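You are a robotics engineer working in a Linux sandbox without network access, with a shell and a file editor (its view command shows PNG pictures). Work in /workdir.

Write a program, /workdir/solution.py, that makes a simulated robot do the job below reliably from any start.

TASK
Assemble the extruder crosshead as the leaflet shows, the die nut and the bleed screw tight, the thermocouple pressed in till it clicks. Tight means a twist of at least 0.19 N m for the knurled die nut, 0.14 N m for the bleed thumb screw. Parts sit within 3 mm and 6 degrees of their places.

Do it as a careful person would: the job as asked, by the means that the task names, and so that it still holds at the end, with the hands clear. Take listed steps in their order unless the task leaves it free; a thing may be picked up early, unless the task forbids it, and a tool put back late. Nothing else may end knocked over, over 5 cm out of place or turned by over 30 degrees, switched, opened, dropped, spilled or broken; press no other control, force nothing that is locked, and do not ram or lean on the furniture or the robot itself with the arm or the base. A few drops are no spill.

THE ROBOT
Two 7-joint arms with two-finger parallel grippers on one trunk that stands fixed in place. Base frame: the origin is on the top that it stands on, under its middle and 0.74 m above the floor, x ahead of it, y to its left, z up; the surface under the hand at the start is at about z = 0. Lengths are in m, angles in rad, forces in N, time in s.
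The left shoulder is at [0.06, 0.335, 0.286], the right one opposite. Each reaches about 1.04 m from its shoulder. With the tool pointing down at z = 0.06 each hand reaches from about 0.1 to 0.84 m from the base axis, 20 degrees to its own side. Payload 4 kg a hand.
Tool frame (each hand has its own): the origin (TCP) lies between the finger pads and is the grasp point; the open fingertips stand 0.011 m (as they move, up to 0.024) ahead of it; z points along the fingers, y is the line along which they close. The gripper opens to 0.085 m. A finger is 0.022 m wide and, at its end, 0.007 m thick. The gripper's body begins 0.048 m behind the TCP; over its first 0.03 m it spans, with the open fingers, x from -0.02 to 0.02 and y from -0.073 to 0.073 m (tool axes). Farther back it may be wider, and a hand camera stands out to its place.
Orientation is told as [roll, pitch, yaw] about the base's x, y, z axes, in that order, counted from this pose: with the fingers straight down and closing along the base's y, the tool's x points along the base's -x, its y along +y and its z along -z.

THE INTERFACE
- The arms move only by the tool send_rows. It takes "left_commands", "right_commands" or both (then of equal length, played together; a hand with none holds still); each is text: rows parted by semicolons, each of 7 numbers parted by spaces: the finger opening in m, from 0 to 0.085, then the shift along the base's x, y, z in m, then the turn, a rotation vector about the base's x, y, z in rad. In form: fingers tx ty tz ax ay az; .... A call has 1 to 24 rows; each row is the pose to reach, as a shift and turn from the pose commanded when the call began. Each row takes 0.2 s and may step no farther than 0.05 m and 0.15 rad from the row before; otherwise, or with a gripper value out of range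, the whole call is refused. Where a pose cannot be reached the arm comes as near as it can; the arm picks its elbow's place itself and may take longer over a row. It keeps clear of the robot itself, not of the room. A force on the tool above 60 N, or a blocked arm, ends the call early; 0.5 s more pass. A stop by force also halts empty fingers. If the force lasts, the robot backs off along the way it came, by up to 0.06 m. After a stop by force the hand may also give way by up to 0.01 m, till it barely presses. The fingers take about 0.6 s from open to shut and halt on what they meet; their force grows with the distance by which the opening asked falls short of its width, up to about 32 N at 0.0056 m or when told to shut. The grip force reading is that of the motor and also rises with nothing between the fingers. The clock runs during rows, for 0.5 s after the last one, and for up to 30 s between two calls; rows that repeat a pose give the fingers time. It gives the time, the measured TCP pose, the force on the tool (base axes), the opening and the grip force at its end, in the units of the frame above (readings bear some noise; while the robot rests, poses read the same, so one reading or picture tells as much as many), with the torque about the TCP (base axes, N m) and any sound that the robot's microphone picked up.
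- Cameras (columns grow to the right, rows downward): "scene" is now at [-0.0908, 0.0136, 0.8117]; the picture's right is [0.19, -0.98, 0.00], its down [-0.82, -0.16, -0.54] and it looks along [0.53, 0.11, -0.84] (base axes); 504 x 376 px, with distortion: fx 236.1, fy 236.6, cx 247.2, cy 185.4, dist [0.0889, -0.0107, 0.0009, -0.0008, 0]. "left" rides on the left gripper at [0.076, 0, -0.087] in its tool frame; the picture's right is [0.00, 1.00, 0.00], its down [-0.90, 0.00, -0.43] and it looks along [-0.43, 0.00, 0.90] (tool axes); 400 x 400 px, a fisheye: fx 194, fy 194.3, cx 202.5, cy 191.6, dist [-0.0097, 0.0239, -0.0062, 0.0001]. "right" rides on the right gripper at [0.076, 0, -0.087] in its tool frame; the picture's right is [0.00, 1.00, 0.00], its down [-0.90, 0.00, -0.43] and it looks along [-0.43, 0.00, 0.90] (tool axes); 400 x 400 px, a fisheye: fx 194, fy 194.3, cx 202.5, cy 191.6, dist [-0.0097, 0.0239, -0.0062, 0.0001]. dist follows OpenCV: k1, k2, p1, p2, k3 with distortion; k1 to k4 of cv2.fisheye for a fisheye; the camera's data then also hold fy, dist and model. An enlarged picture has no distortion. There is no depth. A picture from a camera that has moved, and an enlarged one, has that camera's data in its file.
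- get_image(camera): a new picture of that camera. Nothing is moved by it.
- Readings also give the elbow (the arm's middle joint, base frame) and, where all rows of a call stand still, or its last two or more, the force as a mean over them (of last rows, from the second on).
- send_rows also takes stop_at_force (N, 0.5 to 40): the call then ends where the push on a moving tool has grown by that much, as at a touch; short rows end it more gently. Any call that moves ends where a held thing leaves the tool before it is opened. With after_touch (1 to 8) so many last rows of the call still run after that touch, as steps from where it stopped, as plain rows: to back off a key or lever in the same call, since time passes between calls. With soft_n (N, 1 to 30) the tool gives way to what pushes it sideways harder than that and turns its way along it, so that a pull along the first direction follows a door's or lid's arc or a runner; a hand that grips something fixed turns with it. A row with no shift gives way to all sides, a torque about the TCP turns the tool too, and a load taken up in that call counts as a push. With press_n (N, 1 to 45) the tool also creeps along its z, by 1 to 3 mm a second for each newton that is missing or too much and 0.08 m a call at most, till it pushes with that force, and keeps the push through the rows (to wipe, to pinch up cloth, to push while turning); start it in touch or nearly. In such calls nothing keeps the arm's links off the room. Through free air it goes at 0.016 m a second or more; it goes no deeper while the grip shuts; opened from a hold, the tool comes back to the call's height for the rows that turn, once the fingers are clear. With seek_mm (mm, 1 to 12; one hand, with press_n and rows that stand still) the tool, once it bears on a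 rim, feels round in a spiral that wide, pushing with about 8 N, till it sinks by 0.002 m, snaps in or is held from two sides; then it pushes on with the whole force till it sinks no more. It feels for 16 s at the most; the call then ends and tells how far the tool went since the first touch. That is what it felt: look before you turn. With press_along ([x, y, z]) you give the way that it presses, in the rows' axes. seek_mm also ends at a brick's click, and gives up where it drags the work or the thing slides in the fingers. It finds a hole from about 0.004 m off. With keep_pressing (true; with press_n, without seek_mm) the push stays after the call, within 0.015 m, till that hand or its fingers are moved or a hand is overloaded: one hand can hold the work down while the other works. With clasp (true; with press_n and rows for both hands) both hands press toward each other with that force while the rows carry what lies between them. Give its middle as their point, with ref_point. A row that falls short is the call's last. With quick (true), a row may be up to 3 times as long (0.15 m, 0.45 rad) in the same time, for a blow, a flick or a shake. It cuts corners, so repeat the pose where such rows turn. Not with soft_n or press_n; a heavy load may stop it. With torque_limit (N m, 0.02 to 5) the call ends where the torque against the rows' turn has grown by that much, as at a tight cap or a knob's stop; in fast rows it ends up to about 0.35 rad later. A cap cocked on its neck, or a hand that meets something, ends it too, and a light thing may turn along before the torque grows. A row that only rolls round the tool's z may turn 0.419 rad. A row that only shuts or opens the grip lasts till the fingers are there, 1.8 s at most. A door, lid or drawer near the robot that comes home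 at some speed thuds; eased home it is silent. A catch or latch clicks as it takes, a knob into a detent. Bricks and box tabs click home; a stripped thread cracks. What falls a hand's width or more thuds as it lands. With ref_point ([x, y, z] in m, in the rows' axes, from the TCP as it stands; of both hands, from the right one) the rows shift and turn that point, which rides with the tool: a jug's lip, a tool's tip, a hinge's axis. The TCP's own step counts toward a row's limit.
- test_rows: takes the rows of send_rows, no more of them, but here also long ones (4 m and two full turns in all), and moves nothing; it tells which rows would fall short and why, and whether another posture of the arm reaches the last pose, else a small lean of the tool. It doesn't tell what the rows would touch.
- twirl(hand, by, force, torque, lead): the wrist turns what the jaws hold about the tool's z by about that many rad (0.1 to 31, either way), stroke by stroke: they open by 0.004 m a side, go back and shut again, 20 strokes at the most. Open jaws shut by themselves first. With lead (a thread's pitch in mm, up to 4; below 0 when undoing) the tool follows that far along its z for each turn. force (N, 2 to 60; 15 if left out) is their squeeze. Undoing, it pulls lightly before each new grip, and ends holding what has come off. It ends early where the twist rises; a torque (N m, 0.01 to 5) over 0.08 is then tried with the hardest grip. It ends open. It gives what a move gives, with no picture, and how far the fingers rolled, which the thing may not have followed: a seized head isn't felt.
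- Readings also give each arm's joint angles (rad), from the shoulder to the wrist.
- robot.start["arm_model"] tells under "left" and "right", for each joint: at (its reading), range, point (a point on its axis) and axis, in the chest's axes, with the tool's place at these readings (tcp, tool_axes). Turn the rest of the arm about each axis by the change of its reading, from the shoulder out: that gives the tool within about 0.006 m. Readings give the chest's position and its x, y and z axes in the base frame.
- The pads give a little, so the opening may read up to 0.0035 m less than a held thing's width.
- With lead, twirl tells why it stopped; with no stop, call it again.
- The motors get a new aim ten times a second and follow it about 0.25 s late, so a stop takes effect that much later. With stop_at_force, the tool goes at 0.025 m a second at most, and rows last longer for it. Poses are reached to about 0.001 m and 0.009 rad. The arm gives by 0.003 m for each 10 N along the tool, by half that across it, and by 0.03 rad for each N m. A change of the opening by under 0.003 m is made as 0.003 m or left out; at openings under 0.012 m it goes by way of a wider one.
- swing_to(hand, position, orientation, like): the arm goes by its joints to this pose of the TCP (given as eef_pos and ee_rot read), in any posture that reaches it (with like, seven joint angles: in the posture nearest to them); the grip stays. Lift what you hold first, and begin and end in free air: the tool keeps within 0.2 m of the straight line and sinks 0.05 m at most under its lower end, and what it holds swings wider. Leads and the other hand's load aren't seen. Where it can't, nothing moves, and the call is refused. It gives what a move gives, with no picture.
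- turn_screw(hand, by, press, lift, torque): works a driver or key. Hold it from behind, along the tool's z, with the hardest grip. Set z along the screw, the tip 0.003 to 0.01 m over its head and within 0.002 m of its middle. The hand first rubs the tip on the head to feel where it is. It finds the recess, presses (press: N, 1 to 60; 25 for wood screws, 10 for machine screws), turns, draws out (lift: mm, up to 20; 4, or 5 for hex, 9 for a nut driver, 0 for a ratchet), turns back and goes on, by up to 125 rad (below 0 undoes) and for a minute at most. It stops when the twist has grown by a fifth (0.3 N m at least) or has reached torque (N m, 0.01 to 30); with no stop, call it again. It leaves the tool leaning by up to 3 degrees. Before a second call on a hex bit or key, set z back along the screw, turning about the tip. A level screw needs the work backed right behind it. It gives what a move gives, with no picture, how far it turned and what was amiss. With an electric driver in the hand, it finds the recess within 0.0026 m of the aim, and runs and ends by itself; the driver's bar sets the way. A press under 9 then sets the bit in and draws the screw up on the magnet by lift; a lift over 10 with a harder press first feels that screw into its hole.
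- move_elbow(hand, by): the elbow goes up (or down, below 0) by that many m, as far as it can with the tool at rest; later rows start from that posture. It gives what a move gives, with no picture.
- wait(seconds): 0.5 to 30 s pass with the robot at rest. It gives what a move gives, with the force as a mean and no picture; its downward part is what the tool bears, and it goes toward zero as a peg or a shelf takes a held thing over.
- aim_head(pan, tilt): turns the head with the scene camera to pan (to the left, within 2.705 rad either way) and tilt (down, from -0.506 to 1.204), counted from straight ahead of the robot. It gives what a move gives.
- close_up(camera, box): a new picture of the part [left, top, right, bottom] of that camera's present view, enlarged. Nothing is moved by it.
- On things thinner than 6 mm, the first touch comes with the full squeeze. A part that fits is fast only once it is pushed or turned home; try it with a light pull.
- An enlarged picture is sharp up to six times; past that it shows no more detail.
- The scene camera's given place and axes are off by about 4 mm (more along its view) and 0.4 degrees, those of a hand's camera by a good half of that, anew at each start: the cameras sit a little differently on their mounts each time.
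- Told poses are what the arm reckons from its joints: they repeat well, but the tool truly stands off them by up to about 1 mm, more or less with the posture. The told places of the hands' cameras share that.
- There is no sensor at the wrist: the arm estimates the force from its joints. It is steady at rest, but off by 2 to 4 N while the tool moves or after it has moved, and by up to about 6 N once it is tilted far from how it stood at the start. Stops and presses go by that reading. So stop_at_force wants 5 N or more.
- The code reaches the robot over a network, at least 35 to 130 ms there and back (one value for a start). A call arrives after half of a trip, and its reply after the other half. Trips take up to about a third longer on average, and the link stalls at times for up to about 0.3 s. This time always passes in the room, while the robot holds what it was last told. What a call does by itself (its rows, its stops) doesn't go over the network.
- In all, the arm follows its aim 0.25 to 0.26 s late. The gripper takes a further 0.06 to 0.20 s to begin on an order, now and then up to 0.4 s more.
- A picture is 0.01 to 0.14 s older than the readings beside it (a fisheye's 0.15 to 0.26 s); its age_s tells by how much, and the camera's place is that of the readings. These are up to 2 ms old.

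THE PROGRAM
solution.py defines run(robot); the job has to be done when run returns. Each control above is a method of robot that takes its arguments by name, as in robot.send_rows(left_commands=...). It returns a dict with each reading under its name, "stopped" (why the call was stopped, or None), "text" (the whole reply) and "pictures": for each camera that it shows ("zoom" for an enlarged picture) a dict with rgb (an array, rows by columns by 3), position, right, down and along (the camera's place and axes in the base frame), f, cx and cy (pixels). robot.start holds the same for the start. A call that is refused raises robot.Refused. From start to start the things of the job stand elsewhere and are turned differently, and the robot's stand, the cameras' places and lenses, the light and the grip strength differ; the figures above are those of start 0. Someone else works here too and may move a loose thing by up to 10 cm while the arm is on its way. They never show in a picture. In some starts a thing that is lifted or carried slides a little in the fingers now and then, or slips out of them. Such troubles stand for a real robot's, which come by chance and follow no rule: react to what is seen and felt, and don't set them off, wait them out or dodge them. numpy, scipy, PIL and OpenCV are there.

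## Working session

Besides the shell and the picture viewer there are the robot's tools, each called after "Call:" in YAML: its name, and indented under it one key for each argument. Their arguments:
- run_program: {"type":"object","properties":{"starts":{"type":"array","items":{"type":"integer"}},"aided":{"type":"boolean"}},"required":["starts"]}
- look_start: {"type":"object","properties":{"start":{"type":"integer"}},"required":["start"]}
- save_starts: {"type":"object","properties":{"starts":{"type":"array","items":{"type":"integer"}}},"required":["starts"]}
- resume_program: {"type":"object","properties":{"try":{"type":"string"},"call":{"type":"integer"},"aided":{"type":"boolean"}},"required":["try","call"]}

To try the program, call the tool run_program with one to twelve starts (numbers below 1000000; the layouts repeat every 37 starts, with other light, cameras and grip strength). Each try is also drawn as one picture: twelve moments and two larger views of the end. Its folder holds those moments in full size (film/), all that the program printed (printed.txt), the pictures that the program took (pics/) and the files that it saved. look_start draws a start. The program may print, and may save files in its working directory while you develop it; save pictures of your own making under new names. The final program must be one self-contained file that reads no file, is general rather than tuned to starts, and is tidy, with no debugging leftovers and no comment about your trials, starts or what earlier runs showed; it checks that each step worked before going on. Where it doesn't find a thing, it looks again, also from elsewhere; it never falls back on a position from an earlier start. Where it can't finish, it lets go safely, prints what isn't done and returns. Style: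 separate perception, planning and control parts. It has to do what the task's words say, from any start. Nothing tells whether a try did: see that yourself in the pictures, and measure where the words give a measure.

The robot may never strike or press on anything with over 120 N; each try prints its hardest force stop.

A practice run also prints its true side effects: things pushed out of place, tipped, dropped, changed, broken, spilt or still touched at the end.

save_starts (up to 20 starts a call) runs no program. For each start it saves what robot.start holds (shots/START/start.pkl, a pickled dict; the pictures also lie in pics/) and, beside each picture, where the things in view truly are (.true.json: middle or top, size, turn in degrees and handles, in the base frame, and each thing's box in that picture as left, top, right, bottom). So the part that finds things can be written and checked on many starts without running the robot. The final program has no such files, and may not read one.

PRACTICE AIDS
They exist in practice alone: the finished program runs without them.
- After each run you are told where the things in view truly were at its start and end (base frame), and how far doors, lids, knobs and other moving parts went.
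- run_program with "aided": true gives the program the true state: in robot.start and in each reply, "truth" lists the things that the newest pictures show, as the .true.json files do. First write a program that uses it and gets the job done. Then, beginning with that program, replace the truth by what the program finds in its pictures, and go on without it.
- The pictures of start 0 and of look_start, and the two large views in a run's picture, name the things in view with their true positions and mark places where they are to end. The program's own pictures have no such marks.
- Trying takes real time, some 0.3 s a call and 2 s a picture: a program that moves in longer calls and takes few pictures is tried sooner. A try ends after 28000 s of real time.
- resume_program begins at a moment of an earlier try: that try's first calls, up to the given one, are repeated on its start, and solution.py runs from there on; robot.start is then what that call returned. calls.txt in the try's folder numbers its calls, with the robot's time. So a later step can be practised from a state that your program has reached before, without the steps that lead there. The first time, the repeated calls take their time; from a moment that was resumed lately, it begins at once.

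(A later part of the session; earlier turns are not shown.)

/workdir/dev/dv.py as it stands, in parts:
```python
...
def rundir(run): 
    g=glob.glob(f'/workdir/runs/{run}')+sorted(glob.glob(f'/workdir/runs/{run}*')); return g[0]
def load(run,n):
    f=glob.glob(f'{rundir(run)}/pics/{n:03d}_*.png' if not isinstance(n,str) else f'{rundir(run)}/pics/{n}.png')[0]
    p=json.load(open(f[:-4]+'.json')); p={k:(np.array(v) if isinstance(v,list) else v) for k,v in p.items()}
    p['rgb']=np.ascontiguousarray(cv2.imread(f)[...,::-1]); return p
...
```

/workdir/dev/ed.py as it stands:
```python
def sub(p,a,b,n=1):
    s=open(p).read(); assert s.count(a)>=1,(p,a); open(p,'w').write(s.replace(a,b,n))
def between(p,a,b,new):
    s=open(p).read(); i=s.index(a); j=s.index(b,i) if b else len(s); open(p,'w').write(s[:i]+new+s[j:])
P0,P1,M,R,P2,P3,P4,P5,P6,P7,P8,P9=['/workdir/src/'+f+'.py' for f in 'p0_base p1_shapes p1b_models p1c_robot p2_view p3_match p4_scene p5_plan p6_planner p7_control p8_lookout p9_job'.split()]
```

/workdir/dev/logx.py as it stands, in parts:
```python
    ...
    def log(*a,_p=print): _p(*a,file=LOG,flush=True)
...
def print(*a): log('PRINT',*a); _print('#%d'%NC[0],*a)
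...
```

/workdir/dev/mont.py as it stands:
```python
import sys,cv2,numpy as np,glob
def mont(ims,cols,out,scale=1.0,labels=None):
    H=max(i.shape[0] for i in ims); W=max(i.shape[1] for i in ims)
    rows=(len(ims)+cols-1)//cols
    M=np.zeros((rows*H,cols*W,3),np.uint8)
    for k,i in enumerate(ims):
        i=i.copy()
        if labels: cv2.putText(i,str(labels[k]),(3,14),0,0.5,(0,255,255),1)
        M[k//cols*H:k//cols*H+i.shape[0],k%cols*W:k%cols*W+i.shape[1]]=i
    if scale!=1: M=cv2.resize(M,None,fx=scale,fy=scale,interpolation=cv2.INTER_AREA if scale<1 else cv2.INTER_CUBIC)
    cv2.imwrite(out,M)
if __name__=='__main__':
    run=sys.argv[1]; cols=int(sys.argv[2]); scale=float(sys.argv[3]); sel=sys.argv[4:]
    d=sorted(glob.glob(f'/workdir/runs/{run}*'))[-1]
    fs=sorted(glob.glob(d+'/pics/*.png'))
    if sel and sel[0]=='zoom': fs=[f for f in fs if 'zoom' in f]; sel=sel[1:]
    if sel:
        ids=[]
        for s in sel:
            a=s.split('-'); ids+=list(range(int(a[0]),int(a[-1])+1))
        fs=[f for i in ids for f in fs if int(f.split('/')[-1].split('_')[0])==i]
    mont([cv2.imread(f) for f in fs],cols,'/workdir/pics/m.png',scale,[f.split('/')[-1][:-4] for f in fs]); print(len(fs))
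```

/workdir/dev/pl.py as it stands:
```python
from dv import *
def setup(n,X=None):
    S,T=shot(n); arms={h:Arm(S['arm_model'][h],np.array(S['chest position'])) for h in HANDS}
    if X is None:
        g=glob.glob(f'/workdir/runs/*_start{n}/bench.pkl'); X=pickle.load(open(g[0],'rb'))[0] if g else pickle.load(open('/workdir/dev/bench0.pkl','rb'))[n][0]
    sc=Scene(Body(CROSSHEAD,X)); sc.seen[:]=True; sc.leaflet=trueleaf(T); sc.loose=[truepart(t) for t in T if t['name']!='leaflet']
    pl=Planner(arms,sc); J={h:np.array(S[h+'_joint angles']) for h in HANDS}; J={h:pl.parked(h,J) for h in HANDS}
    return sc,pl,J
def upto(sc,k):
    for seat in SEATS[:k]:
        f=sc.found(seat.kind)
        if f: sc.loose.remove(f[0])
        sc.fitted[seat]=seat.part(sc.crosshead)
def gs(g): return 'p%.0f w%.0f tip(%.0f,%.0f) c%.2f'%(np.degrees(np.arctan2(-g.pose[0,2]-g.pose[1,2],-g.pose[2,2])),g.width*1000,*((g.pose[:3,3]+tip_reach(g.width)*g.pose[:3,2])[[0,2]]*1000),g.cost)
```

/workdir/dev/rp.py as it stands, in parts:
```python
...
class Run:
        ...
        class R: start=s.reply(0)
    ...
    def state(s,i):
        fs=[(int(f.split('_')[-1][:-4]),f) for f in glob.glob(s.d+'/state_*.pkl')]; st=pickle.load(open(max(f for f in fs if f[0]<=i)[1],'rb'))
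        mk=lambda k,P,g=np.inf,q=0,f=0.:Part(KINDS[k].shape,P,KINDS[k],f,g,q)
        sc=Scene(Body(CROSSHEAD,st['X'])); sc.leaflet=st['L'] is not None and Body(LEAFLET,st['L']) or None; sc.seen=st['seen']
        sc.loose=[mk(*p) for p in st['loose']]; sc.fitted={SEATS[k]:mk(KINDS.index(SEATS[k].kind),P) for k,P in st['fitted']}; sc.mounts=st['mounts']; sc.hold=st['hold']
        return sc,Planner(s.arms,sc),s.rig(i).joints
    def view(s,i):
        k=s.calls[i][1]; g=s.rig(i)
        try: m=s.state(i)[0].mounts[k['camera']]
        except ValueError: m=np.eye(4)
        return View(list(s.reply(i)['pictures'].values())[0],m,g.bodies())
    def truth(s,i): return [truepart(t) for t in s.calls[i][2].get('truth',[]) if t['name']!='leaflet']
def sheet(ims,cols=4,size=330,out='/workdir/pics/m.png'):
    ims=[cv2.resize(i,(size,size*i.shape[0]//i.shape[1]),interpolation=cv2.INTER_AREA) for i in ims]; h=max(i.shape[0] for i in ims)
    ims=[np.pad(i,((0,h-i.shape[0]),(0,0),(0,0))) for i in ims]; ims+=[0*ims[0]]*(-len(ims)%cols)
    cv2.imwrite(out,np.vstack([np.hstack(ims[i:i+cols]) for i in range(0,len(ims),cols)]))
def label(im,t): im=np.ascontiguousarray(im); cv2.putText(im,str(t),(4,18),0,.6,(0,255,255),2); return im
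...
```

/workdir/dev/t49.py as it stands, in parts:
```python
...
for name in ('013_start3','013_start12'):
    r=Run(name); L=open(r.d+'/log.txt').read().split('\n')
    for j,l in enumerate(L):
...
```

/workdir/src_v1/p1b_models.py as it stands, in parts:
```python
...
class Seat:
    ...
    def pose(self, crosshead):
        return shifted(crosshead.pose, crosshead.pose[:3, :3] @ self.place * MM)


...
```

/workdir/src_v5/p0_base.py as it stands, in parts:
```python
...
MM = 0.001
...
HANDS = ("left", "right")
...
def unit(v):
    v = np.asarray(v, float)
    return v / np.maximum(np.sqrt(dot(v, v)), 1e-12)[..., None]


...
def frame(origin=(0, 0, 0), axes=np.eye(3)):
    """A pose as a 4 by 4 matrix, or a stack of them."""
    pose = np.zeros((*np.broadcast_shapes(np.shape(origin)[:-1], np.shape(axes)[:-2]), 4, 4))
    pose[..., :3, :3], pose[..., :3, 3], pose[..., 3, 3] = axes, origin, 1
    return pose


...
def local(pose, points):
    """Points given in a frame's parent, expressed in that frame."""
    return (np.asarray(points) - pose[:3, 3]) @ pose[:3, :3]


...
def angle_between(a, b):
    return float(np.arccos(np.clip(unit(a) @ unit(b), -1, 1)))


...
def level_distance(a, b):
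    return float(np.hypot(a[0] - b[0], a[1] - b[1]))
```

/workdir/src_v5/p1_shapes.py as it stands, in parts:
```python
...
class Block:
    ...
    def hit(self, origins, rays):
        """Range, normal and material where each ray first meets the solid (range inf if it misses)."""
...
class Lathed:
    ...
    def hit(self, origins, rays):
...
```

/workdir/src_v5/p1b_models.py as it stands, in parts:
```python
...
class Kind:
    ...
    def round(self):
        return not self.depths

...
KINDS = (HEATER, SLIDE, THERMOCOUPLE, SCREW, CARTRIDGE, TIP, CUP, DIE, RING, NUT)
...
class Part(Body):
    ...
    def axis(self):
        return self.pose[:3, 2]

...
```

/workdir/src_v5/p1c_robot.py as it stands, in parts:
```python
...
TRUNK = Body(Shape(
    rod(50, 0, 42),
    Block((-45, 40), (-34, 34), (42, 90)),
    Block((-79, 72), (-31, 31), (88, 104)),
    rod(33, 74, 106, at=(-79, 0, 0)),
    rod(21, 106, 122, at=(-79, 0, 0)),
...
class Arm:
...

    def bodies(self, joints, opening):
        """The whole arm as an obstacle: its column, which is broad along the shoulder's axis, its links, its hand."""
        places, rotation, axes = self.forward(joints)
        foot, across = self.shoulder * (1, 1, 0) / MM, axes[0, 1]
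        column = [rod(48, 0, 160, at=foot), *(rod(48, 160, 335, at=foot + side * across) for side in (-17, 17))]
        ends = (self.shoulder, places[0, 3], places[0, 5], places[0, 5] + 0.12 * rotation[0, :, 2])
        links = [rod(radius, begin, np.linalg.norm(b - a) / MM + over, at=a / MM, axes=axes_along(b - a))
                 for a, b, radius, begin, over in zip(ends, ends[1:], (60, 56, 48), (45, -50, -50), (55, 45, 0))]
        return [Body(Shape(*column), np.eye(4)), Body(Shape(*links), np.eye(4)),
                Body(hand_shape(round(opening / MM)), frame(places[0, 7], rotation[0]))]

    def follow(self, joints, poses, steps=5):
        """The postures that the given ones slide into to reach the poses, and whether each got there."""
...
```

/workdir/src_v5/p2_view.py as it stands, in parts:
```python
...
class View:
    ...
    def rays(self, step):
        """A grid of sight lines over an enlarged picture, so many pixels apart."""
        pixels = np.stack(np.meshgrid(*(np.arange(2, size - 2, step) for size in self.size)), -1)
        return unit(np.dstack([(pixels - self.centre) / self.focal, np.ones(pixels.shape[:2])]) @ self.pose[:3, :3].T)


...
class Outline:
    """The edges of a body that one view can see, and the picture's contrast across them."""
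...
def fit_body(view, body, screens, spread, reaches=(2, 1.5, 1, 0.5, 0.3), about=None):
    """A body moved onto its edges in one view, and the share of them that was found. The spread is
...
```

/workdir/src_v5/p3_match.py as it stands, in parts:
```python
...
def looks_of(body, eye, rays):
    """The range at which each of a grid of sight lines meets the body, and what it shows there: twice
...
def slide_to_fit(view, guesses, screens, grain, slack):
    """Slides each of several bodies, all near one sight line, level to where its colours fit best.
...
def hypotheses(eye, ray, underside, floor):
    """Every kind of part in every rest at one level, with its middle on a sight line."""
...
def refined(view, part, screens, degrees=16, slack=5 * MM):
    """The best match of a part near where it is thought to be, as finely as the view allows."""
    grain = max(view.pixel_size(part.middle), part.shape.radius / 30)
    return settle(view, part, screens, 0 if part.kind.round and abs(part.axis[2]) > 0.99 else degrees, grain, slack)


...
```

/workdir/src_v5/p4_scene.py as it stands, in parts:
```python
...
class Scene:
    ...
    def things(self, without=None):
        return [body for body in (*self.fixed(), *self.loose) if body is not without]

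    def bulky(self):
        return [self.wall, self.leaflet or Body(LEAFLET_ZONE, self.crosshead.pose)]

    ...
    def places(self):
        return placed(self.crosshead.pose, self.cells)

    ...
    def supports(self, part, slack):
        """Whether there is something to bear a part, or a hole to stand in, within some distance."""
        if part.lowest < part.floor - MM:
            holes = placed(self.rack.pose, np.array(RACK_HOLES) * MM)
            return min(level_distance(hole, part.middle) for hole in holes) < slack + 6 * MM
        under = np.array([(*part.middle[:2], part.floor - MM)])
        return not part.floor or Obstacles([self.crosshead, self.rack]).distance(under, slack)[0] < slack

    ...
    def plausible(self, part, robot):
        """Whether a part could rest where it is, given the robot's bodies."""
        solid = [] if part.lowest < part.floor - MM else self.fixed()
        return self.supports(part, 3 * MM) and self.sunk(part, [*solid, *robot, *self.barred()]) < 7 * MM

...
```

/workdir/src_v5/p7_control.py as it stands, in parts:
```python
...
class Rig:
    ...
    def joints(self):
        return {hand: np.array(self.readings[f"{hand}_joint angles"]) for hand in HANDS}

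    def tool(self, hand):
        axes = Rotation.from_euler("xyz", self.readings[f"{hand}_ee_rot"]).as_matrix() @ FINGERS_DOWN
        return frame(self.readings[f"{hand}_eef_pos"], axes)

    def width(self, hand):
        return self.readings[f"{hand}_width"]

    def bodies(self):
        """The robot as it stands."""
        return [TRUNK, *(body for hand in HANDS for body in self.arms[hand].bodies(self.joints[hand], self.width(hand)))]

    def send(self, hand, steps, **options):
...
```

View /workdir/pics/m.png

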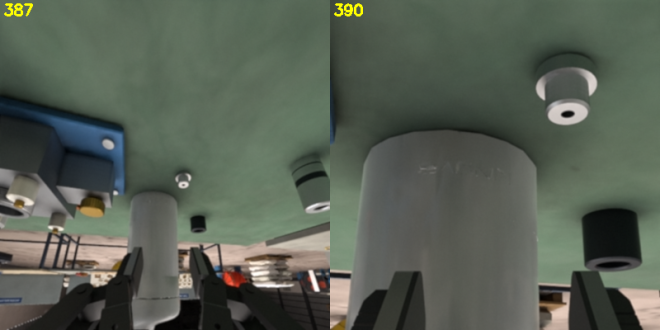

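```bash
cd /workdir/dev; export OMP_NUM_THREADS=1 OPENBLAS_NUM_THREADS=1; grep -n "def truepart" -A14 dv.py; cat > t60.py <<'EOF'
# rests told apart by edges: samples from recorded hand close-ups followed by 'measure'
from rp import *
import re
out=[]
for name in sorted(os.listdir('/workdir/runs')):
    if not name.startswith(('013','014')): continue
    L=open('/workdir/runs/'+name+'/log.txt').read().split('\n')
    try: r=Run(name)
    except Exception as e: print(name,e); continue
    last=None; seen=0; fails=defaultdict(int)
    for k,l in enumerate(L):
        m=re.match(r'  #(\d+) close_up',l)
        if m: last=int(m.group(1)); close=not L[k+1].startswith('    update')
        m=re.match(r'    measure \S+ (\w+)\[\s*(-?\d+)\s+(-?\d+)\s+(-?\d+)\] t(\d+)',l)
        if not m: continue
        pos=np.array([int(m.group(j)) for j in (2,3,4)])*MM
        T=[p for p in r.truth(last) if p.kind.name.split()[-1][:4]==m.group(1) and level_distance(p.middle,pos)<0.03]
        if not T: continue
        fails[m.group(1),tuple((pos*50).round())]+=1
        if fails[m.group(1),tuple((pos*50).round())]>6: continue
        out.append((name,last,close,KINDS.index(T[0].kind),T[0].pose,pos,int(m.group(5))))
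pickle.dump(out,open('meas.pkl','wb')); print(len(out))
from collections import Counter
print(Counter((KINDS[o[3]].name.split()[-1],int(round(np.degrees(np.arccos(np.clip(o[4][2,2],-1,1)))/10)*10)) for o in out))
EOF
python3 t60.py
```

```text
76:def truepart(t):
77-    for k,kind in KEY.items():
78-        if k in t['name']:
79-            R=turn(EZ,np.radians(t['yaw']))@turn(EY,np.radians(t['tilt'])); c=np.array(t['centre'],float)
80-            P=frame(c-R[:,2]*kind.height/2,R)
81-            if t['foot_top_z'][0]<0.002: P[2,3]-=placed(P,kind.shape.skin(.002))[:,2].min()
82-            return Part(kind.shape,P,kind)
83-def trueleaf(T):
84-    L=[t for t in T if t['name']=='leaflet'][0]; return Body(LEAFLET,frame([*L['centre'][:2],0],turn(EZ,np.radians(L['yaw']))))
415
Counter({('heater', 0): 144, ('thermocouple', 90): 69, ('slide', 0): 39, ('screw', 180): 39, ('tip', 0): 20, ('screw', 0): 18, ('cartridge', 0): 18, ('die', 0): 17, ('nut', 0): 16, ('cup', 0): 14, ('ring', 0): 14, ('cartridge', 90): 5, ('thermocouple', 0): 2})
```

```bash
cd /workdir/dev; export OMP_NUM_THREADS=1 OPENBLAS_NUM_THREADS=1; grep -n "LEVELS" ../src/p1b_models.py; grep -n "def edges" -A32 ../src/p1_shapes.py | head -90; cat > t61.py <<'EOF'
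from rp import *
S=pickle.load(open('meas.pkl','rb')); R={}; res=[]; cnt=defaultdict(int)
for name,i,close,k,P,pos,tb in S:
    kind=KINDS[k]; tt=np.degrees(np.arccos(np.clip(P[2,2],-1,1)))
    if k==0:
        cnt[0]+=1
        if cnt[0]%5: continue
    if name not in R: R={name:Run(name)}
    r=R[name]; v=r.view(i); sc,pl,J=r.state(i); true=Part(kind.shape,P,kind)
    others=[b for b in sc.things() if not(isinstance(b,Part) and b.kind is kind and level_distance(b.middle,pos)<0.02)]
    t=time.process_time(); ray=unit(pos-v.eye)
    levels=[[p for p in hypotheses(v.eye,ray,*np.array(level)*MM) if p.kind is kind and sc.supports(p,0.02)] for level in sc.levels]
    best={}
    for g in filter(None,levels):
        for m in slide_to_fit(v,g,others,1.5*MM,0.02):
            key=round(m.body.axis[2],2),round(m.body.pose[2,3],3)
            if key not in best and sc.plausible(m.body,[]): best[key]=m
    row=[]
    for m in best.values():
        f=refined(v,m.body,others); sway=0.003 if abs(f.body.axis[2])>0.999 else 0.03
        b,sup=fit_body(v,f.body,others,(3*MM,3*MM,0.5*MM,sway,sway,0.1))
        o=Outline(v,b,others,0); L=len(o.points)*max(4*o.grain,0.8*MM)/MM
        ok=angle_between(b.axis,true.axis)<0.35 and np.linalg.norm(b.middle-true.middle)<6*MM or (abs(tt-90)<10 and abs(b.axis[2])<0.2 and level_distance(b.middle,true.middle)<6*MM and b.axis@true.axis>0.5)
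        row.append((ok,round(np.degrees(np.arccos(np.clip(b.axis[2],-1,1)))),round(b.lowest*1000),sup,L,f.score,f.quality,f.in_sight))
    res.append((name,i,close,k,tt,row,time.process_time()-t))
pickle.dump(res,open('t61.pkl','wb'))
EOF
time python3 t61.py
```

```text
31:LOW_LEVELS = ((0, 0), (8.3, 8.3), (24, 24), (6, 24))
32:HIGH_LEVELS = ((56, 56), (62, 62), (66, 66))
34:    def edges(self, eye, spacing):
35-        """Points on the edges and the edges' directions there."""
36-        points, directions = [], []
37-        for along in range(3):
38-            count = int(2 * self.half[along] / spacing)
39-            run = (np.arange(count) + 0.5) * 2 / max(count, 1) - 1
40-            for corner in ((-1, -1), (-1, 1), (1, -1), (1, 1)):
41-                points.append(np.roll(np.c_[run, np.tile(corner, (count, 1))], along, 1) * self.half)
42-                directions.append(np.tile(np.eye(3)[along], (count, 1)))
43-        return np.vstack(points), np.vstack(directions)
44-
45-    def skin(self, spacing):
46-        """Points spread over the surface."""
47-        steps = [np.linspace(-1, 1, int(np.ceil(2 * h / spacing)) + 1) for h in self.half]
48-        grid = np.stack(np.meshgrid(*steps), -1).reshape(-1, 3)
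49-        return grid[np.abs(grid).max(1) == 1] * self.half
50-
51-
52-class Lathed:
53-    """A solid of revolution about z. Its outline is a list of (r, z) in mm, running outward along
54-    the underside, up and back in; a material's name in the list holds for the faces after it."""
55-
56-    def __init__(self, outline, pose=np.eye(4)):
57-        corners, materials, material = [], [], "black"
58-        for item in outline:
59-            if isinstance(item, str):
60-                material = item
61-            else:
62-                corners.append(item)
63-                materials.append(MATERIALS.index(material))
64-        corners = np.array(corners, float) * MM
65-        middle = (corners[:, 1].min() + corners[:, 1].max()) / 2
66-        self.pose = pose @ frame((0, 0, middle))
--
99:    def edges(self, eye, spacing):
100-        """Points on the rims and on the outline as seen from the eye, and their directions."""
101-        points, directions = [], []
102-        for r, z in np.unique(self.corners[self.corners[:, 0] > 0], axis=0):
103-            angles = np.linspace(0, 2 * np.pi, max(12, int(2 * np.pi * r / spacing)), endpoint=False)
104-            points.append(np.c_[r * np.cos(angles), r * np.sin(angles), np.full(len(angles), z)])
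105-            directions.append(np.c_[-np.sin(angles), np.cos(angles), 0 * angles])
106-        aside, bearing = np.hypot(eye[0], eye[1]), np.arctan2(eye[1], eye[0])
107-        for start, run, (a, b), offset in zip(self.corners, self.runs, self.normals, self.offsets):
108-            count = int(np.linalg.norm(run) / spacing)
109-            if count and a * aside > abs(offset - b * eye[2]):
110-                r, z = (start + (np.arange(count)[:, None] + 0.5) / count * run).T
111-                for angle in bearing + np.arccos((offset - b * eye[2]) / (a * aside)) * np.array([-1, 1]):
112-                    side = np.array([np.cos(angle), np.sin(angle), 0])
113-                    points.append(r[:, None] * side + z[:, None] * EZ)
114-                    directions.append(np.tile(unit(run[0] * side + run[1] * EZ), (count, 1)))
115-        return np.vstack(points), np.vstack(directions)
116-
117-    def skin(self, spacing):
118-        rings = [start + share * run for start, run in zip(self.corners, self.runs)
119-                 for share in np.linspace(0, 1, int(np.ceil(np.linalg.norm(run) / spacing)), endpoint=False)]
120-        return np.array([(r * np.cos(angle), r * np.sin(angle), z) for r, z in rings
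121-                         for angle in np.linspace(0, 2 * np.pi, max(6, int(7 * r / spacing)), endpoint=False)])
122-
123-
124-def rod(radius, bottom, top, material="black", at=(0, 0, 0), axes=np.eye(3)):
125-    """A plain cylinder, in mm."""
126-    outline = [material, (0, bottom), (radius, bottom), (radius, top), (0, top)]
127-    return Lathed(outline, frame(np.array(at) * MM, axes))
128-
129-
130-def spot(radius, at, material="hole", axes=np.eye(3)):
131-    """A round mark on a face, such as the mouth of a hole, in mm."""
--
158:    def edges(self, eye, spacing):
159-        found = [(solid.pose, *solid.edges(local(solid.pose, eye), spacing)) for solid in self.solids]
160-        return (np.vstack([placed(pose, points) for pose, points, _ in found]),
161-                np.vstack([directions @ pose[:3, :3].T for pose, _, directions in found]))
162-
163-    @lru_cache(maxsize=None)
164-    def skin(self, spacing):
165-        return np.vstack([placed(solid.pose, solid.skin(spacing)) for solid in self.solids])
166-
167-
168-@dataclass(eq=False)
169-class Body:
170-    """A shape somewhere in the base frame."""
171-    shape: Shape
172-    pose: np.ndarray
173-    floor = 0.0     # the height of the surface on or in which it stands
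174-
175-    @property
176-    def middle(self):
177-        return placed(self.pose, self.shape.middle)
178-
179-    def moved(self, pose):
real	2m38.654s
user	2m37.288s
sys	0m0.912s
```

```bash
cd /workdir/dev; cat > t62.py <<'EOF'
import pickle,numpy as np,sys
from collections import defaultdict
res=pickle.load(open('t61.pkl','rb')); N='heat slid ther scre cart tip cup die ring nut'.split()
print('mean time',np.mean([r[-1] for r in res]))
F={'col':lambda h:h[5],'sup':lambda h:h[3],'E.2':lambda h:h[4]*(h[3]-.2),'E.3':lambda h:h[4]*(h[3]-.3),'E.4':lambda h:h[4]*(h[3]-.4),'Ls2':lambda h:h[4]*h[3]**2,'Ls3':lambda h:h[4]*h[3]**3,'c*s':lambda h:max(h[5],1)*h[3],'c*Ls2':lambda h:max(h[5],1)*h[4]*h[3]**2}
for close in (0,1):
  for n,f in F.items():
    bad=defaultdict(int); none=0; tot=0
    for name,i,c,k,tt,row,_ in res:
        if c!=close: continue
        if not any(h[0] for h in row): none+=1; continue
        tot+=1
        if not max(row,key=f)[0]: bad[N[k]+str(int(round(tt,-1)))]+=1
    print(close,n,tot,'none',none,dict(bad))
if len(sys.argv)>1:
  f=F[sys.argv[1]]
  for name,i,c,k,tt,row,_ in res:
    good=max([f(h) for h in row if h[0]],default=0); bad=max([f(h) for h in row if not h[0]],default=0)
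    if good<float(sys.argv[2])*bad: print(name,i,c,N[k],int(tt),' | '.join('%s t%d z%d s%.2f L%.0f c%.0f'%('*'if h[0] else '',*h[1:6]) for h in sorted(row,key=f)[::-1][:3]))
EOF
python3 t62.py Ls2 1.15
```

```text
mean time 0.43625870010367834
0 col 99 none 53 {'scre180': 13, 'heat0': 1, 'ther0': 1}
0 sup 99 none 53 {'die0': 1, 'scre180': 7}
0 E.2 99 none 53 {'slid0': 1}
0 E.3 99 none 53 {}
0 E.4 99 none 53 {}
0 Ls2 99 none 53 {}
0 Ls3 99 none 53 {}
0 c*s 99 none 53 {'scre180': 12}
0 c*Ls2 99 none 53 {'scre180': 2}
1 col 95 none 52 {'ther0': 1}
1 sup 95 none 52 {'ther90': 1}
1 E.2 95 none 52 {'ther90': 1}
1 E.3 95 none 52 {'ther90': 1}
1 E.4 95 none 52 {'ther90': 1}
1 Ls2 95 none 52 {'ther90': 1}
1 Ls3 95 none 52 {'ther90': 1}
1 c*s 95 none 52 {}
1 c*Ls2 95 none 52 {'ther90': 1}
013_start12 140 False slid 0  t86 z0 s0.21 L536 c0 |  t180 z0 s0.18 L492 c0 |  t90 z0 s0.10 L598 c0
013_start12 143 True slid 0  t180 z0 s0.08 L588 c0 |  t86 z0 s0.07 L614 c0 |  t0 z0 s0.06 L327 c0
013_start18 83 False heat 0  t0 z0 s0.07 L443 c0 |  t87 z0 s0.07 L369 c0
013_start18 122 False slid 0  t0 z0 s0.16 L557 c0 |  t180 z0 s0.12 L594 c0 |  t90 z0 s0.12 L615 c0
013_start18 125 True slid 0  t180 z0 s0.10 L644 c0 |  t0 z0 s0.07 L631 c0 |  t86 z0 s0.05 L671 c0
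013_start21 163 False ther 92  t93 z0 s0.80 L554 c587 |  t180 z0 s0.50 L518 c-338 |  t0 z0 s0.34 L467 c-114
013_start21 166 True ther 92  t95 z0 s0.76 L232 c101 |  t180 z0 s0.26 L250 c-798 |  t0 z0 s0.00 L145 c-885
013_start3 146 False slid 0  t90 z0 s0.38 L347 c0 |  t86 z0 s0.33 L279 c0 |  t0 z0 s0.26 L418 c0
013_start3 1302 False ther 92  t180 z0 s0.78 L179 c43 |  t180 z24 s0.80 L157 c-48 |  t180 z8 s0.61 L247 c39
013_start3 1305 True ther 92  t180 z24 s0.54 L72 c-34 |  t93 z0 s0.58 L44 c127 |  t180 z8 s0.43 L69 c36
013_start4 143 True ther 92  t180 z0 s0.58 L214 c235 | * t93 z0 s0.37 L235 c523 |  t0 z0 s0.00 L20 c0
013_start4 160 False ther 92  t93 z0 s0.16 L472 c0 |  t0 z0 s0.05 L477 c0 |  t180 z0 s0.03 L461 c0
013_start4 163 True ther 92  t93 z0 s0.05 L189 c0 |  t180 z0 s0.00 L227 c0 |  t0 z0 s0.00 L219 c0
014_start15 233 False ther 92  t93 z0 s0.91 L359 c1049 |  t180 z0 s0.70 L314 c279 |  t0 z0 s0.76 L263 c285
014_start15 236 True ther 92  t93 z0 s0.71 L257 c478 |  t180 z0 s0.57 L221 c177 |  t0 z0 s0.25 L3 c0
014_start28 95 False heat 0  t0 z24 s0.12 L662 c0 |  t87 z24 s0.04 L635 c0 |  t87 z0 s0.08 L30 c0
014_start28 126 True heat 0  t87 z0 s0.04 L274 c0 |  t0 z0 s0.01 L279 c0
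014_start28 142 False slid 0  t180 z0 s0.15 L506 c0 |  t0 z0 s0.14 L484 c0 |  t90 z0 s0.10 L616 c0
014_start28 145 True slid 0  t86 z0 s0.09 L559 c0 |  t0 z0 s0.06 L527 c0 |  t90 z0 s0.04 L664 c0
014_start28 163 False ther 92  t93 z0 s0.30 L611 c0 |  t0 z0 s0.03 L482 c0 |  t180 z0 s0.00 L495 c0
014_start28 166 True ther 92  t93 z0 s0.07 L262 c0 |  t0 z0 s0.04 L238 c0 |  t180 z0 s0.02 L264 c0
014_start28 184 False ther 92  t0 z0 s0.10 L530 c0 |  t180 z0 s0.08 L560 c0 |  t93 z0 s0.06 L646 c0
014_start28 187 True ther 92  t180 z0 s0.21 L221 c0 |  t93 z0 s0.11 L272 c0 |  t0 z0 s0.09 L171 c0
014_start28 210 False ther 92  t0 z0 s0.08 L534 c0 |  t93 z0 s0.07 L650 c0 |  t180 z0 s0.04 L564 c0
014_start28 213 True ther 92  t180 z0 s0.19 L224 c0 |  t93 z0 s0.11 L273 c0 |  t0 z0 s0.09 L173 c0
014_start28 232 False ther 92  t0 z0 s0.03 L531 c0 |  t93 z0 s0.03 L648 c0 |  t180 z0 s0.01 L561 c0
014_start28 235 True ther 92  t180 z0 s0.20 L226 c0 |  t93 z0 s0.08 L268 c0 |  t0 z0 s0.09 L178 c0
014_start28 290 False ther 92  t93 z0 s0.09 L674 c0 |  t180 z0 s0.01 L579 c0 |  t0 z0 s0.00 L525 c0
014_start28 293 True ther 92  t180 z0 s0.22 L218 c0 |  t93 z0 s0.13 L273 c0 |  t0 z0 s0.13 L173 c0
014_start33 165 False ther 92  t93 z0 s0.89 L297 c1067 |  t180 z0 s0.68 L263 c275 |  t0 z0 s0.37 L214 c330
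014_start33 168 True ther 92  t94 z0 s0.65 L241 c619 |  t180 z0 s0.56 L188 c281 |  t0 z0 s0.27 L23 c-0
014_start33 193 False ther 92  t93 z0 s0.97 L290 c1031 |  t180 z0 s0.69 L258 c298 |  t0 z0 s0.66 L136 c271
014_start33 196 True ther 92  t94 z-1 s0.66 L242 c635 |  t180 z0 s0.52 L188 c250 |  t0 z0 s0.30 L98 c-103
014_start33 216 False ther 92  t93 z0 s0.85 L357 c1008 |  t180 z0 s0.68 L326 c297 |  t0 z0 s0.74 L252 c322
014_start33 219 True ther 92  t94 z0 s0.72 L256 c555 |  t180 z0 s0.44 L223 c178 |  t0 z0 s0.00 L19 c0
014_start33 234 False ther 92  t93 z0 s0.85 L358 c1048 |  t180 z0 s0.70 L319 c287 |  t0 z0 s0.76 L253 c308
014_start33 237 True ther 92  t93 z0 s0.75 L256 c538 |  t180 z0 s0.47 L222 c144 |  t0 z0 s0.08 L13 c0
014_start33 261 False ther 92  t93 z0 s0.94 L361 c1082 |  t180 z0 s0.78 L318 c292 |  t0 z0 s0.69 L255 c293
014_start33 264 True ther 92  t180 z0 s0.45 L218 c168 |  t93 z0 s0.28 L181 c12 |  t0 z0 s0.00 L41 c0
014_start35 127 False slid 0  t180 z0 s0.46 L558 c0 |  t0 z0 s0.39 L569 c0 |  t90 z0 s0.35 L556 c0
014_start35 130 True slid 0  t180 z0 s0.22 L625 c0 |  t0 z0 s0.16 L636 c0 |  t90 z0 s0.16 L622 c0
014_start35 151 False ther 92 * t93 z0 s0.51 L545 c703 |  t180 z0 s0.49 L512 c125 |  t0 z0 s0.42 L446 c-89
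014_start35 327 False scre 180  t0 z0 s0.06 L268 c0 |  t180 z0 s0.00 L491 c0 |  t90 z0 s0.00 L377 c0
014_start35 334 False scre 180  t180 z0 s0.11 L518 c0 |  t90 z0 s0.08 L319 c0 |  t65 z0 s0.04 L403 c0
014_start35 337 True scre 180  t90 z0 s0.01 L133 c0 |  t65 z0 s0.00 L180 c0 |  t180 z0 s0.00 L248 c0
014_start36 201 False ther 92  t93 z0 s0.74 L537 c816 |  t180 z0 s0.31 L519 c-234 |  t0 z0 s0.27 L441 c-51
014_start36 204 True ther 92  t95 z0 s0.75 L234 c158 |  t180 z0 s0.27 L253 c-824 |  t0 z0 s0.01 L124 c-492
014_start36 386 False cart 0  t90 z0 s0.30 L276 c0 |  t0 z0 s0.20 L212 c0 |  t180 z0 s0.23 L143 c0
014_start36 389 True cart 0  t180 z0 s0.21 L215 c0 |  t90 z0 s0.10 L339 c0 |  t0 z0 s0.10 L292 c0
014_start36 408 False cart 90  t180 z0 s0.21 L509 c0 |  t0 z0 s0.16 L604 c0 |  t90 z0 s0.17 L488 c0
014_start36 411 True cart 90  t89 z0 s0.08 L446 c0 |  t0 z0 s0.08 L523 c0 |  t180 z0 s0.03 L426 c0
014_start36 430 False cart 90  t90 z0 s0.71 L442 c4807 |  t0 z0 s0.53 L561 c1048 |  t180 z0 s0.43 L467 c1169
014_start36 437 False cart 90  t180 z0 s0.35 L491 c0 |  t0 z0 s0.29 L602 c0 |  t90 z0 s0.11 L575 c0
014_start36 440 True cart 90  t180 z0 s0.13 L409 c0 |  t0 z0 s0.10 L375 c0 |  t90 z0 s0.03 L373 c0
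014_start40 186 False ther 92  t93 z0 s0.89 L324 c1073 |  t180 z0 s0.75 L313 c319 |  t0 z0 s0.76 L261 c322
014_start40 189 True ther 92  t94 z0 s0.58 L256 c582 |  t180 z0 s0.62 L221 c199 |  t0 z0 s0.00 L21 c-0
014_start50 177 False scre 0  t180 z0 s0.17 L339 c0 |  t65 z0 s0.20 L242 c0 |  t90 z0 s0.15 L274 c0
014_start50 180 True scre 0  t90 z0 s0.03 L120 c0 |  t65 z0 s0.02 L156 c0 |  t0 z0 s0.01 L196 c0
014_start50 270 True cart 0  t0 z0 s0.15 L362 c0 |  t90 z0 s0.09 L292 c0 |  t180 z0 s0.07 L284 c0
014_start50 312 False tip 0  t0 z0 s0.20 L332 c0 |  t88 z0 s0.10 L448 c0
014_start50 330 False tip 0  t0 z0 s0.06 L176 c0 |  t88 z0 s0.02 L233 c0
014_start50 333 True tip 0  t88 z0 s0.01 L141 c0 |  t0 z0 s0.00 L115 c0
014_start50 352 True cup 0  t180 z0 s0.08 L559 c0 |  t0 z0 s0.05 L553 c0 |  t90 z0 s0.03 L312 c0
014_start50 391 False ring 0  t0 z0 s0.11 L412 c0 |  t90 z0 s0.10 L341 c0
014_start50 394 True ring 0  t0 z0 s0.08 L245 c0 |  t90 z0 s0.01 L185 c0
014_start50 413 True nut 0  t180 z0 s0.10 L723 c0 |  t0 z0 s0.11 L584 c0 |  t90 z0 s0.07 L482 c0
014_start51 57 True heat 0  t87 z0 s0.04 L283 c0 |  t0 z0 s0.00 L274 c0
014_start51 178 False ther 92  t93 z0 s0.21 L351 c0 |  t0 z0 s0.10 L266 c0 |  t180 z0 s0.08 L301 c0
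014_start51 181 True ther 92  t93 z0 s0.03 L268 c0 |  t180 z0 s0.00 L230 c0 |  t0 z0 s0.00 L197 c0
014_start51 209 False scre 180  t180 z0 s0.33 L359 c0 |  t90 z0 s0.25 L366 c0 |  t65 z0 s0.21 L261 c0
014_start51 212 True scre 180  t180 z0 s0.10 L226 c0 |  t65 z0 s0.11 L162 c0 |  t90 z0 s0.07 L187 c0
014_start51 220 False scre 180  t90 z0 s0.27 L230 c0 |  t180 z0 s0.20 L291 c0 |  t65 z0 s0.07 L234 c0
014_start51 341 True scre 180  t180 z0 s0.34 L35 c0 |  t180 z8 s0.26 L22 c0 |  t65 z0 s0.09 L28 c0
014_start51 345 False scre 180  t90 z0 s0.43 L225 c0 |  t90 z8 s0.39 L229 c0 |  t0 z8 s0.24 L190 c0
014_start51 348 True scre 180  t0 z8 s0.08 L152 c0 |  t0 z0 s0.06 L202 c0 |  t90 z8 s0.07 L126 c0
014_start51 352 False scre 180  t180 z0 s0.59 L498 c0 |  t65 z8 s0.75 L297 c0 |  t90 z8 s0.54 L465 c0
014_start51 358 False scre 180  t65 z8 s0.62 L346 c0 |  t180 z0 s0.56 L408 c0 |  t180 z8 s0.47 L561 c0
014_start58 62 True heat 0  t87 z0 s0.02 L242 c0 |  t0 z0 s0.01 L265 c0
014_start58 120 False slid 0  t90 z0 s0.10 L616 c0 |  t86 z0 s0.07 L591 c0 |  t180 z0 s0.06 L597 c0
014_start58 123 True slid 0  t86 z0 s0.09 L665 c0 |  t90 z0 s0.06 L624 c0 |  t0 z0 s0.03 L640 c0
014_start58 141 False ther 92  t93 z0 s0.20 L376 c0 |  t180 z0 s0.00 L299 c0 |  t0 z0 s0.00 L250 c0
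014_start58 144 True ther 92  t93 z0 s0.03 L213 c0 |  t180 z0 s0.00 L231 c0 |  t0 z0 s0.00 L215 c0
014_start58 160 False ther 92  t0 z0 s0.42 L86 c0 |  t180 z0 s0.18 L79 c0 |  t93 z0 s0.07 L187 c0
014_start58 163 True ther 92  t93 z0 s0.12 L16 c0 |  t180 z0 s0.00 L0 c0 |  t0 z0 s0.00 L0 c0
014_start58 180 False ther 92  t93 z0 s0.14 L253 c0 |  t180 z0 s0.00 L177 c0 |  t0 z0 s0.00 L123 c0
014_start58 207 False ther 92  t0 z0 s0.35 L91 c0 |  t93 z0 s0.07 L192 c0 |  t180 z0 s0.09 L80 c0
014_start58 210 True ther 92  t93 z0 s0.57 L22 c0 |  t0 z0 s0.56 L17 c0 |  t180 z0 s0.44 L13 c0
014_start58 234 False ther 92  t0 z0 s0.13 L137 c0 |  t180 z0 s0.10 L105 c0 |  t93 z0 s0.07 L201 c0
014_start58 237 True ther 92  t180 z0 s0.58 L6 c0 |  t93 z0 s0.19 L46 c0 |  t0 z0 s0.42 L5 c0
014_start58 263 False scre 0  t0 z0 s0.15 L184 c0 |  t65 z0 s0.09 L203 c0 |  t180 z0 s0.05 L325 c0
014_start58 266 True scre 0  t0 z0 s0.08 L152 c0 |  t180 z0 s0.00 L194 c0 |  t90 z0 s0.00 L109 c0
014_start58 354 False cart 0  t180 z0 s0.15 L497 c0 |  t0 z0 s0.11 L608 c0 |  t90 z0 s0.09 L497 c0
014_start58 357 True cart 0  t0 z0 s0.11 L520 c0 |  t90 z0 s0.09 L504 c0 |  t180 z0 s0.07 L446 c0
014_start58 377 True tip 0  t0 z0 s0.05 L64 c0 |  t88 z0 s0.02 L87 c0
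014_start58 393 False cup 0  t90 z0 s0.21 L423 c0 |  t180 z0 s0.03 L571 c0 |  t0 z0 s0.03 L609 c0
014_start58 396 True cup 0  t90 z0 s0.11 L384 c0 |  t180 z0 s0.03 L394 c0 |  t0 z0 s0.02 L396 c0
014_start58 415 True die 0  t180 z0 s0.01 L62 c0 |  t103 z0 s0.01 L93 c0 |  t0 z0 s0.00 L97 c0
014_start58 431 False ring 0  t0 z0 s0.04 L416 c0 |  t90 z0 s0.04 L359 c0
014_start58 434 True ring 0  t0 z0 s0.01 L246 c0 |  t90 z0 s0.01 L201 c0
014_start58 450 False nut 0  t180 z0 s0.11 L737 c0 |  t90 z0 s0.11 L623 c0 |  t0 z0 s0.10 L626 c0
014_start58 453 True nut 0  t90 z0 s0.05 L565 c0 |  t0 z0 s0.04 L535 c0 |  t180 z0 s0.02 L551 c0
```

```bash
cd /workdir/dev; export OMP_NUM_THREADS=1 OPENBLAS_NUM_THREADS=1; sed -n 140,219p ../src/p1_shapes.py | grep -n "def hit" -A22 | head -70; cat > t63.py <<'EOF'
from rp import *
ims=[]
for name,i in (('014_start58',354),('014_start58',357),('014_start50',312),('014_start36',386),('014_start36',468),('014_start28',184),('014_start51',209),('014_start58',450)):
    r=Run(name); v=r.view(i); sc,pl,J=r.state(i); rays=v.rays(3); im=cv2.resize(v.rgb[...,::-1],rays.shape[1::-1]).astype(float); s=''
    for k,b in enumerate((*v.robot,*sc.bulky())):
        m=looks_of(b,v.eye,rays)[1]>=0
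        if m.any(): s+=' %d:%.2f'%(k,m.mean()); im[m]=im[m]*.6+.4*np.array([(255,0,0),(0,255,0),(0,0,255),(255,255,0),(255,0,255),(0,255,255),(255,128,0),(128,0,255),(255,255,255)][k])
    print(name,i,s); ims.append(label(cv2.resize(im.astype(np.uint8),(330,330)),i))
sheet(ims)
EOF
python3 t63.py
```

```text
5:    def hit(self, origins, rays):
6-        origins = np.broadcast_to(origins, rays.shape)
7-        ranges, normals, materials = np.full(len(rays), np.inf), np.zeros_like(rays), np.full(len(rays), -1)
8-        for solid in self.solids:
9-            toward = solid.pose[:3, 3] - origins
10-            near = np.flatnonzero(dot(toward, toward) - dot(toward, rays) ** 2 < solid.radius ** 2)
11-            if len(near):
12-                t, normal, material = solid.hit(local(solid.pose, origins[near]), rays[near] @ solid.pose[:3, :3])
13-                first = t < ranges[near]
14-                near = near[first]
15-                ranges[near], materials[near] = t[first], material[first]
16-                normals[near] = normal[first] @ solid.pose[:3, :3].T
17-        return ranges, normals, materials
18-
19-    def edges(self, eye, spacing):
20-        found = [(solid.pose, *solid.edges(local(solid.pose, eye), spacing)) for solid in self.solids]
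21-        return (np.vstack([placed(pose, points) for pose, points, _ in found]),
22-                np.vstack([directions @ pose[:3, :3].T for pose, _, directions in found]))
23-
24-    @lru_cache(maxsize=None)
25-    def skin(self, spacing):
26-        return np.vstack([placed(solid.pose, solid.skin(spacing)) for solid in self.solids])
27-
--
46:    def hit(self, eye, rays):
47-        """Range, normal and material where each ray from the eye meets the body."""
48-        ranges, normals, materials = self.shape.hit(local(self.pose, eye), rays @ self.pose[:3, :3])
49-        return ranges, normals @ self.pose[:3, :3].T, materials
50-
51-    def hides(self, points, eye):
52-        """Whether the body stands between each point and the eye."""
53-        points, eye = local(self.pose, points), local(self.pose, eye)
54-        rays = unit(eye - points)
55-        return self.shape.hit(points + 0.4 * MM * rays, rays)[0] < np.linalg.norm(eye - points, axis=1) - 0.02
56-
57-
58-class Obstacles:
59-    """Bodies, each grown by a margin, set up for asking how far many points are from all of them."""
60-
61-    def __init__(self, bodies, margins=0.0):
62-        self.solids = [(solid, body.pose @ solid.pose, margin)
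63-                       for body, margin in zip(bodies, np.broadcast_to(margins, len(bodies)))
64-                       for solid in body.shape.solids if solid.half.min() > 0.1 * MM]
65-        self.middles = np.array([pose[:3, 3] for _, pose, _ in self.solids])
66-        self.halves = np.array([np.abs(pose[:3, :3]) @ solid.half + margin for solid, pose, margin in self.solids])
67-
68-    def distance(self, points, within):
014_start58 354  6:1.00 7:0.00 8:0.35
014_start58 357  6:1.00 8:0.13
014_start50 312  6:1.00 7:0.01 8:0.03
014_start36 386  4:0.05 6:1.00
014_start36 468  6:1.00 7:0.03 8:0.12
014_start28 184  0:0.05 3:1.00 4:0.01 5:0.04 6:0.00 7:0.19 8:0.25
014_start51 209  0:0.14 6:1.00 8:0.01
014_start58 450  0:0.05 4:0.02 6:1.00 7:0.01 8:0.07
```

View /workdir/pics/m.png

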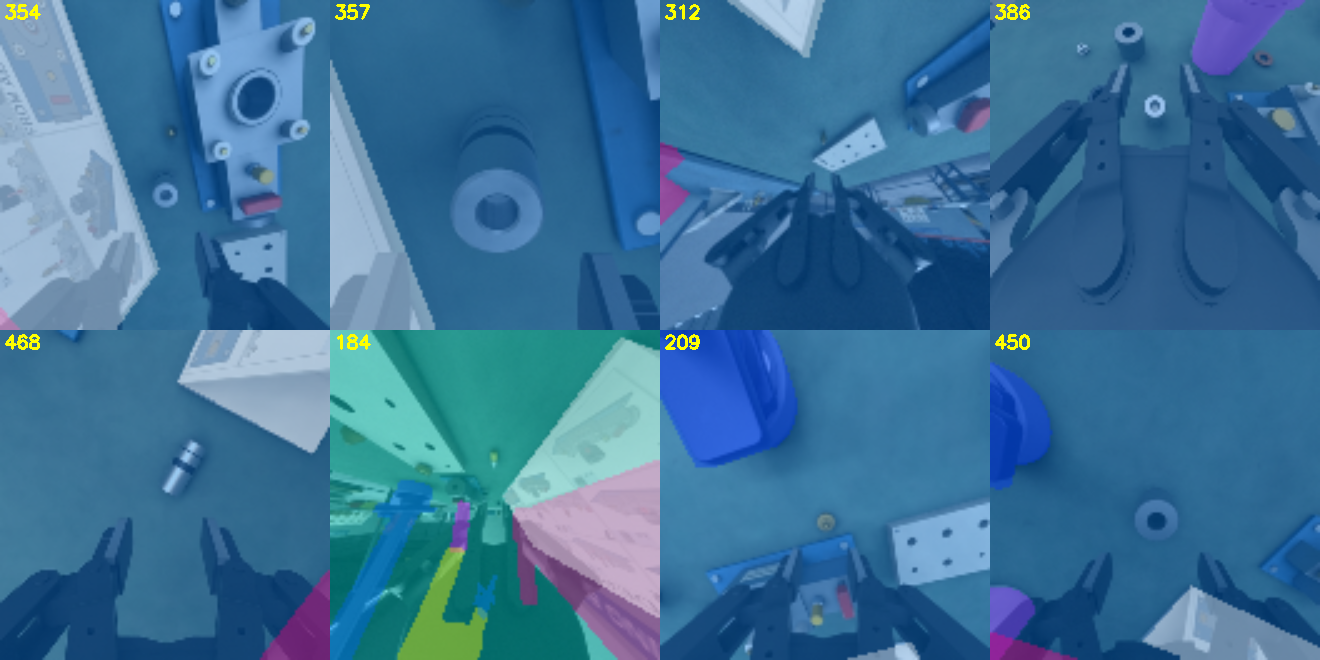

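```bash
cd /workdir/dev; export OMP_NUM_THREADS=1 OPENBLAS_NUM_THREADS=1; grep -n "\.hit(" ../src/*.py; python3 - <<'EOF'
from ed import *
sub(P1,'''        """Range, normal and material where each ray from the eye meets the body."""
        ranges, normals, materials = self.shape.hit(local(self.pose, eye), rays @ self.pose[:3, :3])
        return ranges, normals @ self.pose[:3, :3].T, materials
''','''        """Range, normal and material where each ray from the eye meets the body."""
        ranges, normals, materials = self.shape.hit(local(self.pose, eye + NEAR * rays), rays @ self.pose[:3, :3])
        return ranges + NEAR, normals @ self.pose[:3, :3].T, materials
''')
sub(P1,"np.linalg.norm(eye - points, axis=1) - 0.02","np.linalg.norm(eye - points, axis=1) - NEAR")
sub(R,'''    def bodies(self, joints, opening):
        """The whole arm as an obstacle: its column, which is broad along the shoulder's axis, its links, its hand."""
''','''    def bodies(self, joints, opening, tool=None):
        """The whole arm: its column, which is broad along the shoulder's axis, its links, and its hand
        at the tool's pose, if that is known better than from the joints."""
''')
sub(R,"frame(places[0, 7], rotation[0]))]\n\n    def follow","frame(places[0, 7], rotation[0]) if tool is None else tool)]\n\n    def follow")
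sub(P7,'''        return [TRUNK, *(body for hand in HANDS for body in self.arms[hand].bodies(self.joints[hand], self.width(hand)))]
''','''        arms = (self.arms[hand].bodies(self.joints[hand], self.width(hand), self.tool(hand)) for hand in HANDS)
        return [TRUNK, *chain(*arms)]
''')
EOF
sed -n 1,14p ../src/p1_shapes.py
```

```text
../src/p1_shapes.py:151:                t, normal, material = solid.hit(local(solid.pose, origins[near]), rays[near] @ solid.pose[:3, :3])
../src/p1_shapes.py:187:        ranges, normals, materials = self.shape.hit(local(self.pose, eye), rays @ self.pose[:3, :3])
../src/p1_shapes.py:194:        return self.shape.hit(points + 0.4 * MM * rays, rays)[0] < np.linalg.norm(eye - points, axis=1) - 0.02
../src/p3_match.py:75:        ranges[near], normals, materials = body.hit(eye, flat[near])

# ======================================================================================
# Models: solids
# ======================================================================================

MATERIALS = ("steel", "gunmetal", "black", "hole", "ceramic", "brass", "red", "yellow", "copper",
             "blue", "cream", "paper", "wall")


class Block:
    """A box, given by its x, y and z ranges in mm."""

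    def __init__(self, x, y, z, material="black", pose=np.eye(4)):
        ranges = np.array([x, y, z], float) * MM
```

```bash
cd /workdir/dev; export OMP_NUM_THREADS=1 OPENBLAS_NUM_THREADS=1; python3 - <<'EOF'
from ed import *
sub(P1,'''"blue", "cream", "paper", "wall")
''','''"blue", "cream", "paper", "wall")
NEAR = 20 * MM  # what is nearer than this to an eye is its own housing, and hides nothing
''')
sub('t61.py',"level_distance(b.middle,true.middle)<6*MM and b.axis@true.axis>0.5)","level_distance(b.middle,true.middle)<6*MM)")
EOF
python3 t61.py; python3 t62.py Ls2 1.15
```

```text
mean time 0.42388914518060156
0 col 151 none 1 {'heat0': 2, 'scre180': 19, 'ther0': 1}
0 sup 151 none 1 {'die0': 1, 'scre180': 9, 'tip0': 1}
0 E.2 151 none 1 {'tip0': 1, 'slid0': 1}
0 E.3 151 none 1 {'tip0': 1}
0 E.4 151 none 1 {'tip0': 1}
0 Ls2 151 none 1 {'tip0': 1}
0 Ls3 151 none 1 {'tip0': 1}
0 c*s 151 none 1 {'scre180': 17}
0 c*Ls2 151 none 1 {'scre180': 2}
1 col 145 none 2 {'ther90': 2, 'ther0': 1}
1 sup 145 none 2 {'ther90': 6}
1 E.2 145 none 2 {'ther90': 3}
1 E.3 145 none 2 {'ther90': 3}
1 E.4 145 none 2 {'ther90': 4}
1 Ls2 145 none 2 {'ther90': 3}
1 Ls3 145 none 2 {'ther90': 4}
1 c*s 145 none 2 {'ther90': 2}
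1 c*Ls2 145 none 2 {'ther90': 3}
013_start3 1302 False ther 92  t180 z0 s0.78 L179 c43 |  t180 z24 s0.80 L157 c-48 |  t180 z8 s0.61 L247 c39
013_start3 1305 True ther 92  t180 z24 s0.54 L72 c-34 |  t93 z0 s0.58 L44 c127 |  t180 z8 s0.43 L69 c36
013_start4 143 True ther 92  t180 z0 s0.58 L214 c235 | * t93 z0 s0.37 L235 c523 |  t0 z0 s0.00 L21 c0
014_start28 95 False heat 0 * t0 z0 s0.95 L645 c675 |  t0 z8 s0.92 L647 c639 |  t0 z24 s0.74 L678 c525
014_start33 219 True ther 92  t180 z0 s0.44 L223 c178 | * t93 z0 s0.29 L200 c8 |  t0 z0 s0.48 L26 c0
014_start33 264 True ther 92  t180 z0 s0.45 L218 c168 | * t93 z0 s0.30 L179 c19 |  t0 z0 s0.06 L19 c0
014_start35 151 False ther 92 * t93 z0 s0.51 L545 c703 |  t180 z0 s0.49 L512 c125 |  t0 z0 s0.42 L446 c-89
014_start40 189 True ther 92 * t94 z0 s0.58 L256 c582 |  t180 z0 s0.62 L221 c199 |  t0 z0 s0.00 L15 c-0
014_start50 312 False tip 0  t88 z0 s0.89 L478 c532 | * t0 z0 s0.86 L334 c850
014_start51 181 True ther 92 * t93 z0 s0.58 L256 c637 |  t180 z0 s0.60 L222 c168 |  t0 z0 s0.42 L197 c87
014_start58 183 True ther 92  t180 z0 s0.52 L155 c271 |  t93 z0 s0.10 L150 c-19 |  t0 z0 s0.04 L28 c0
```

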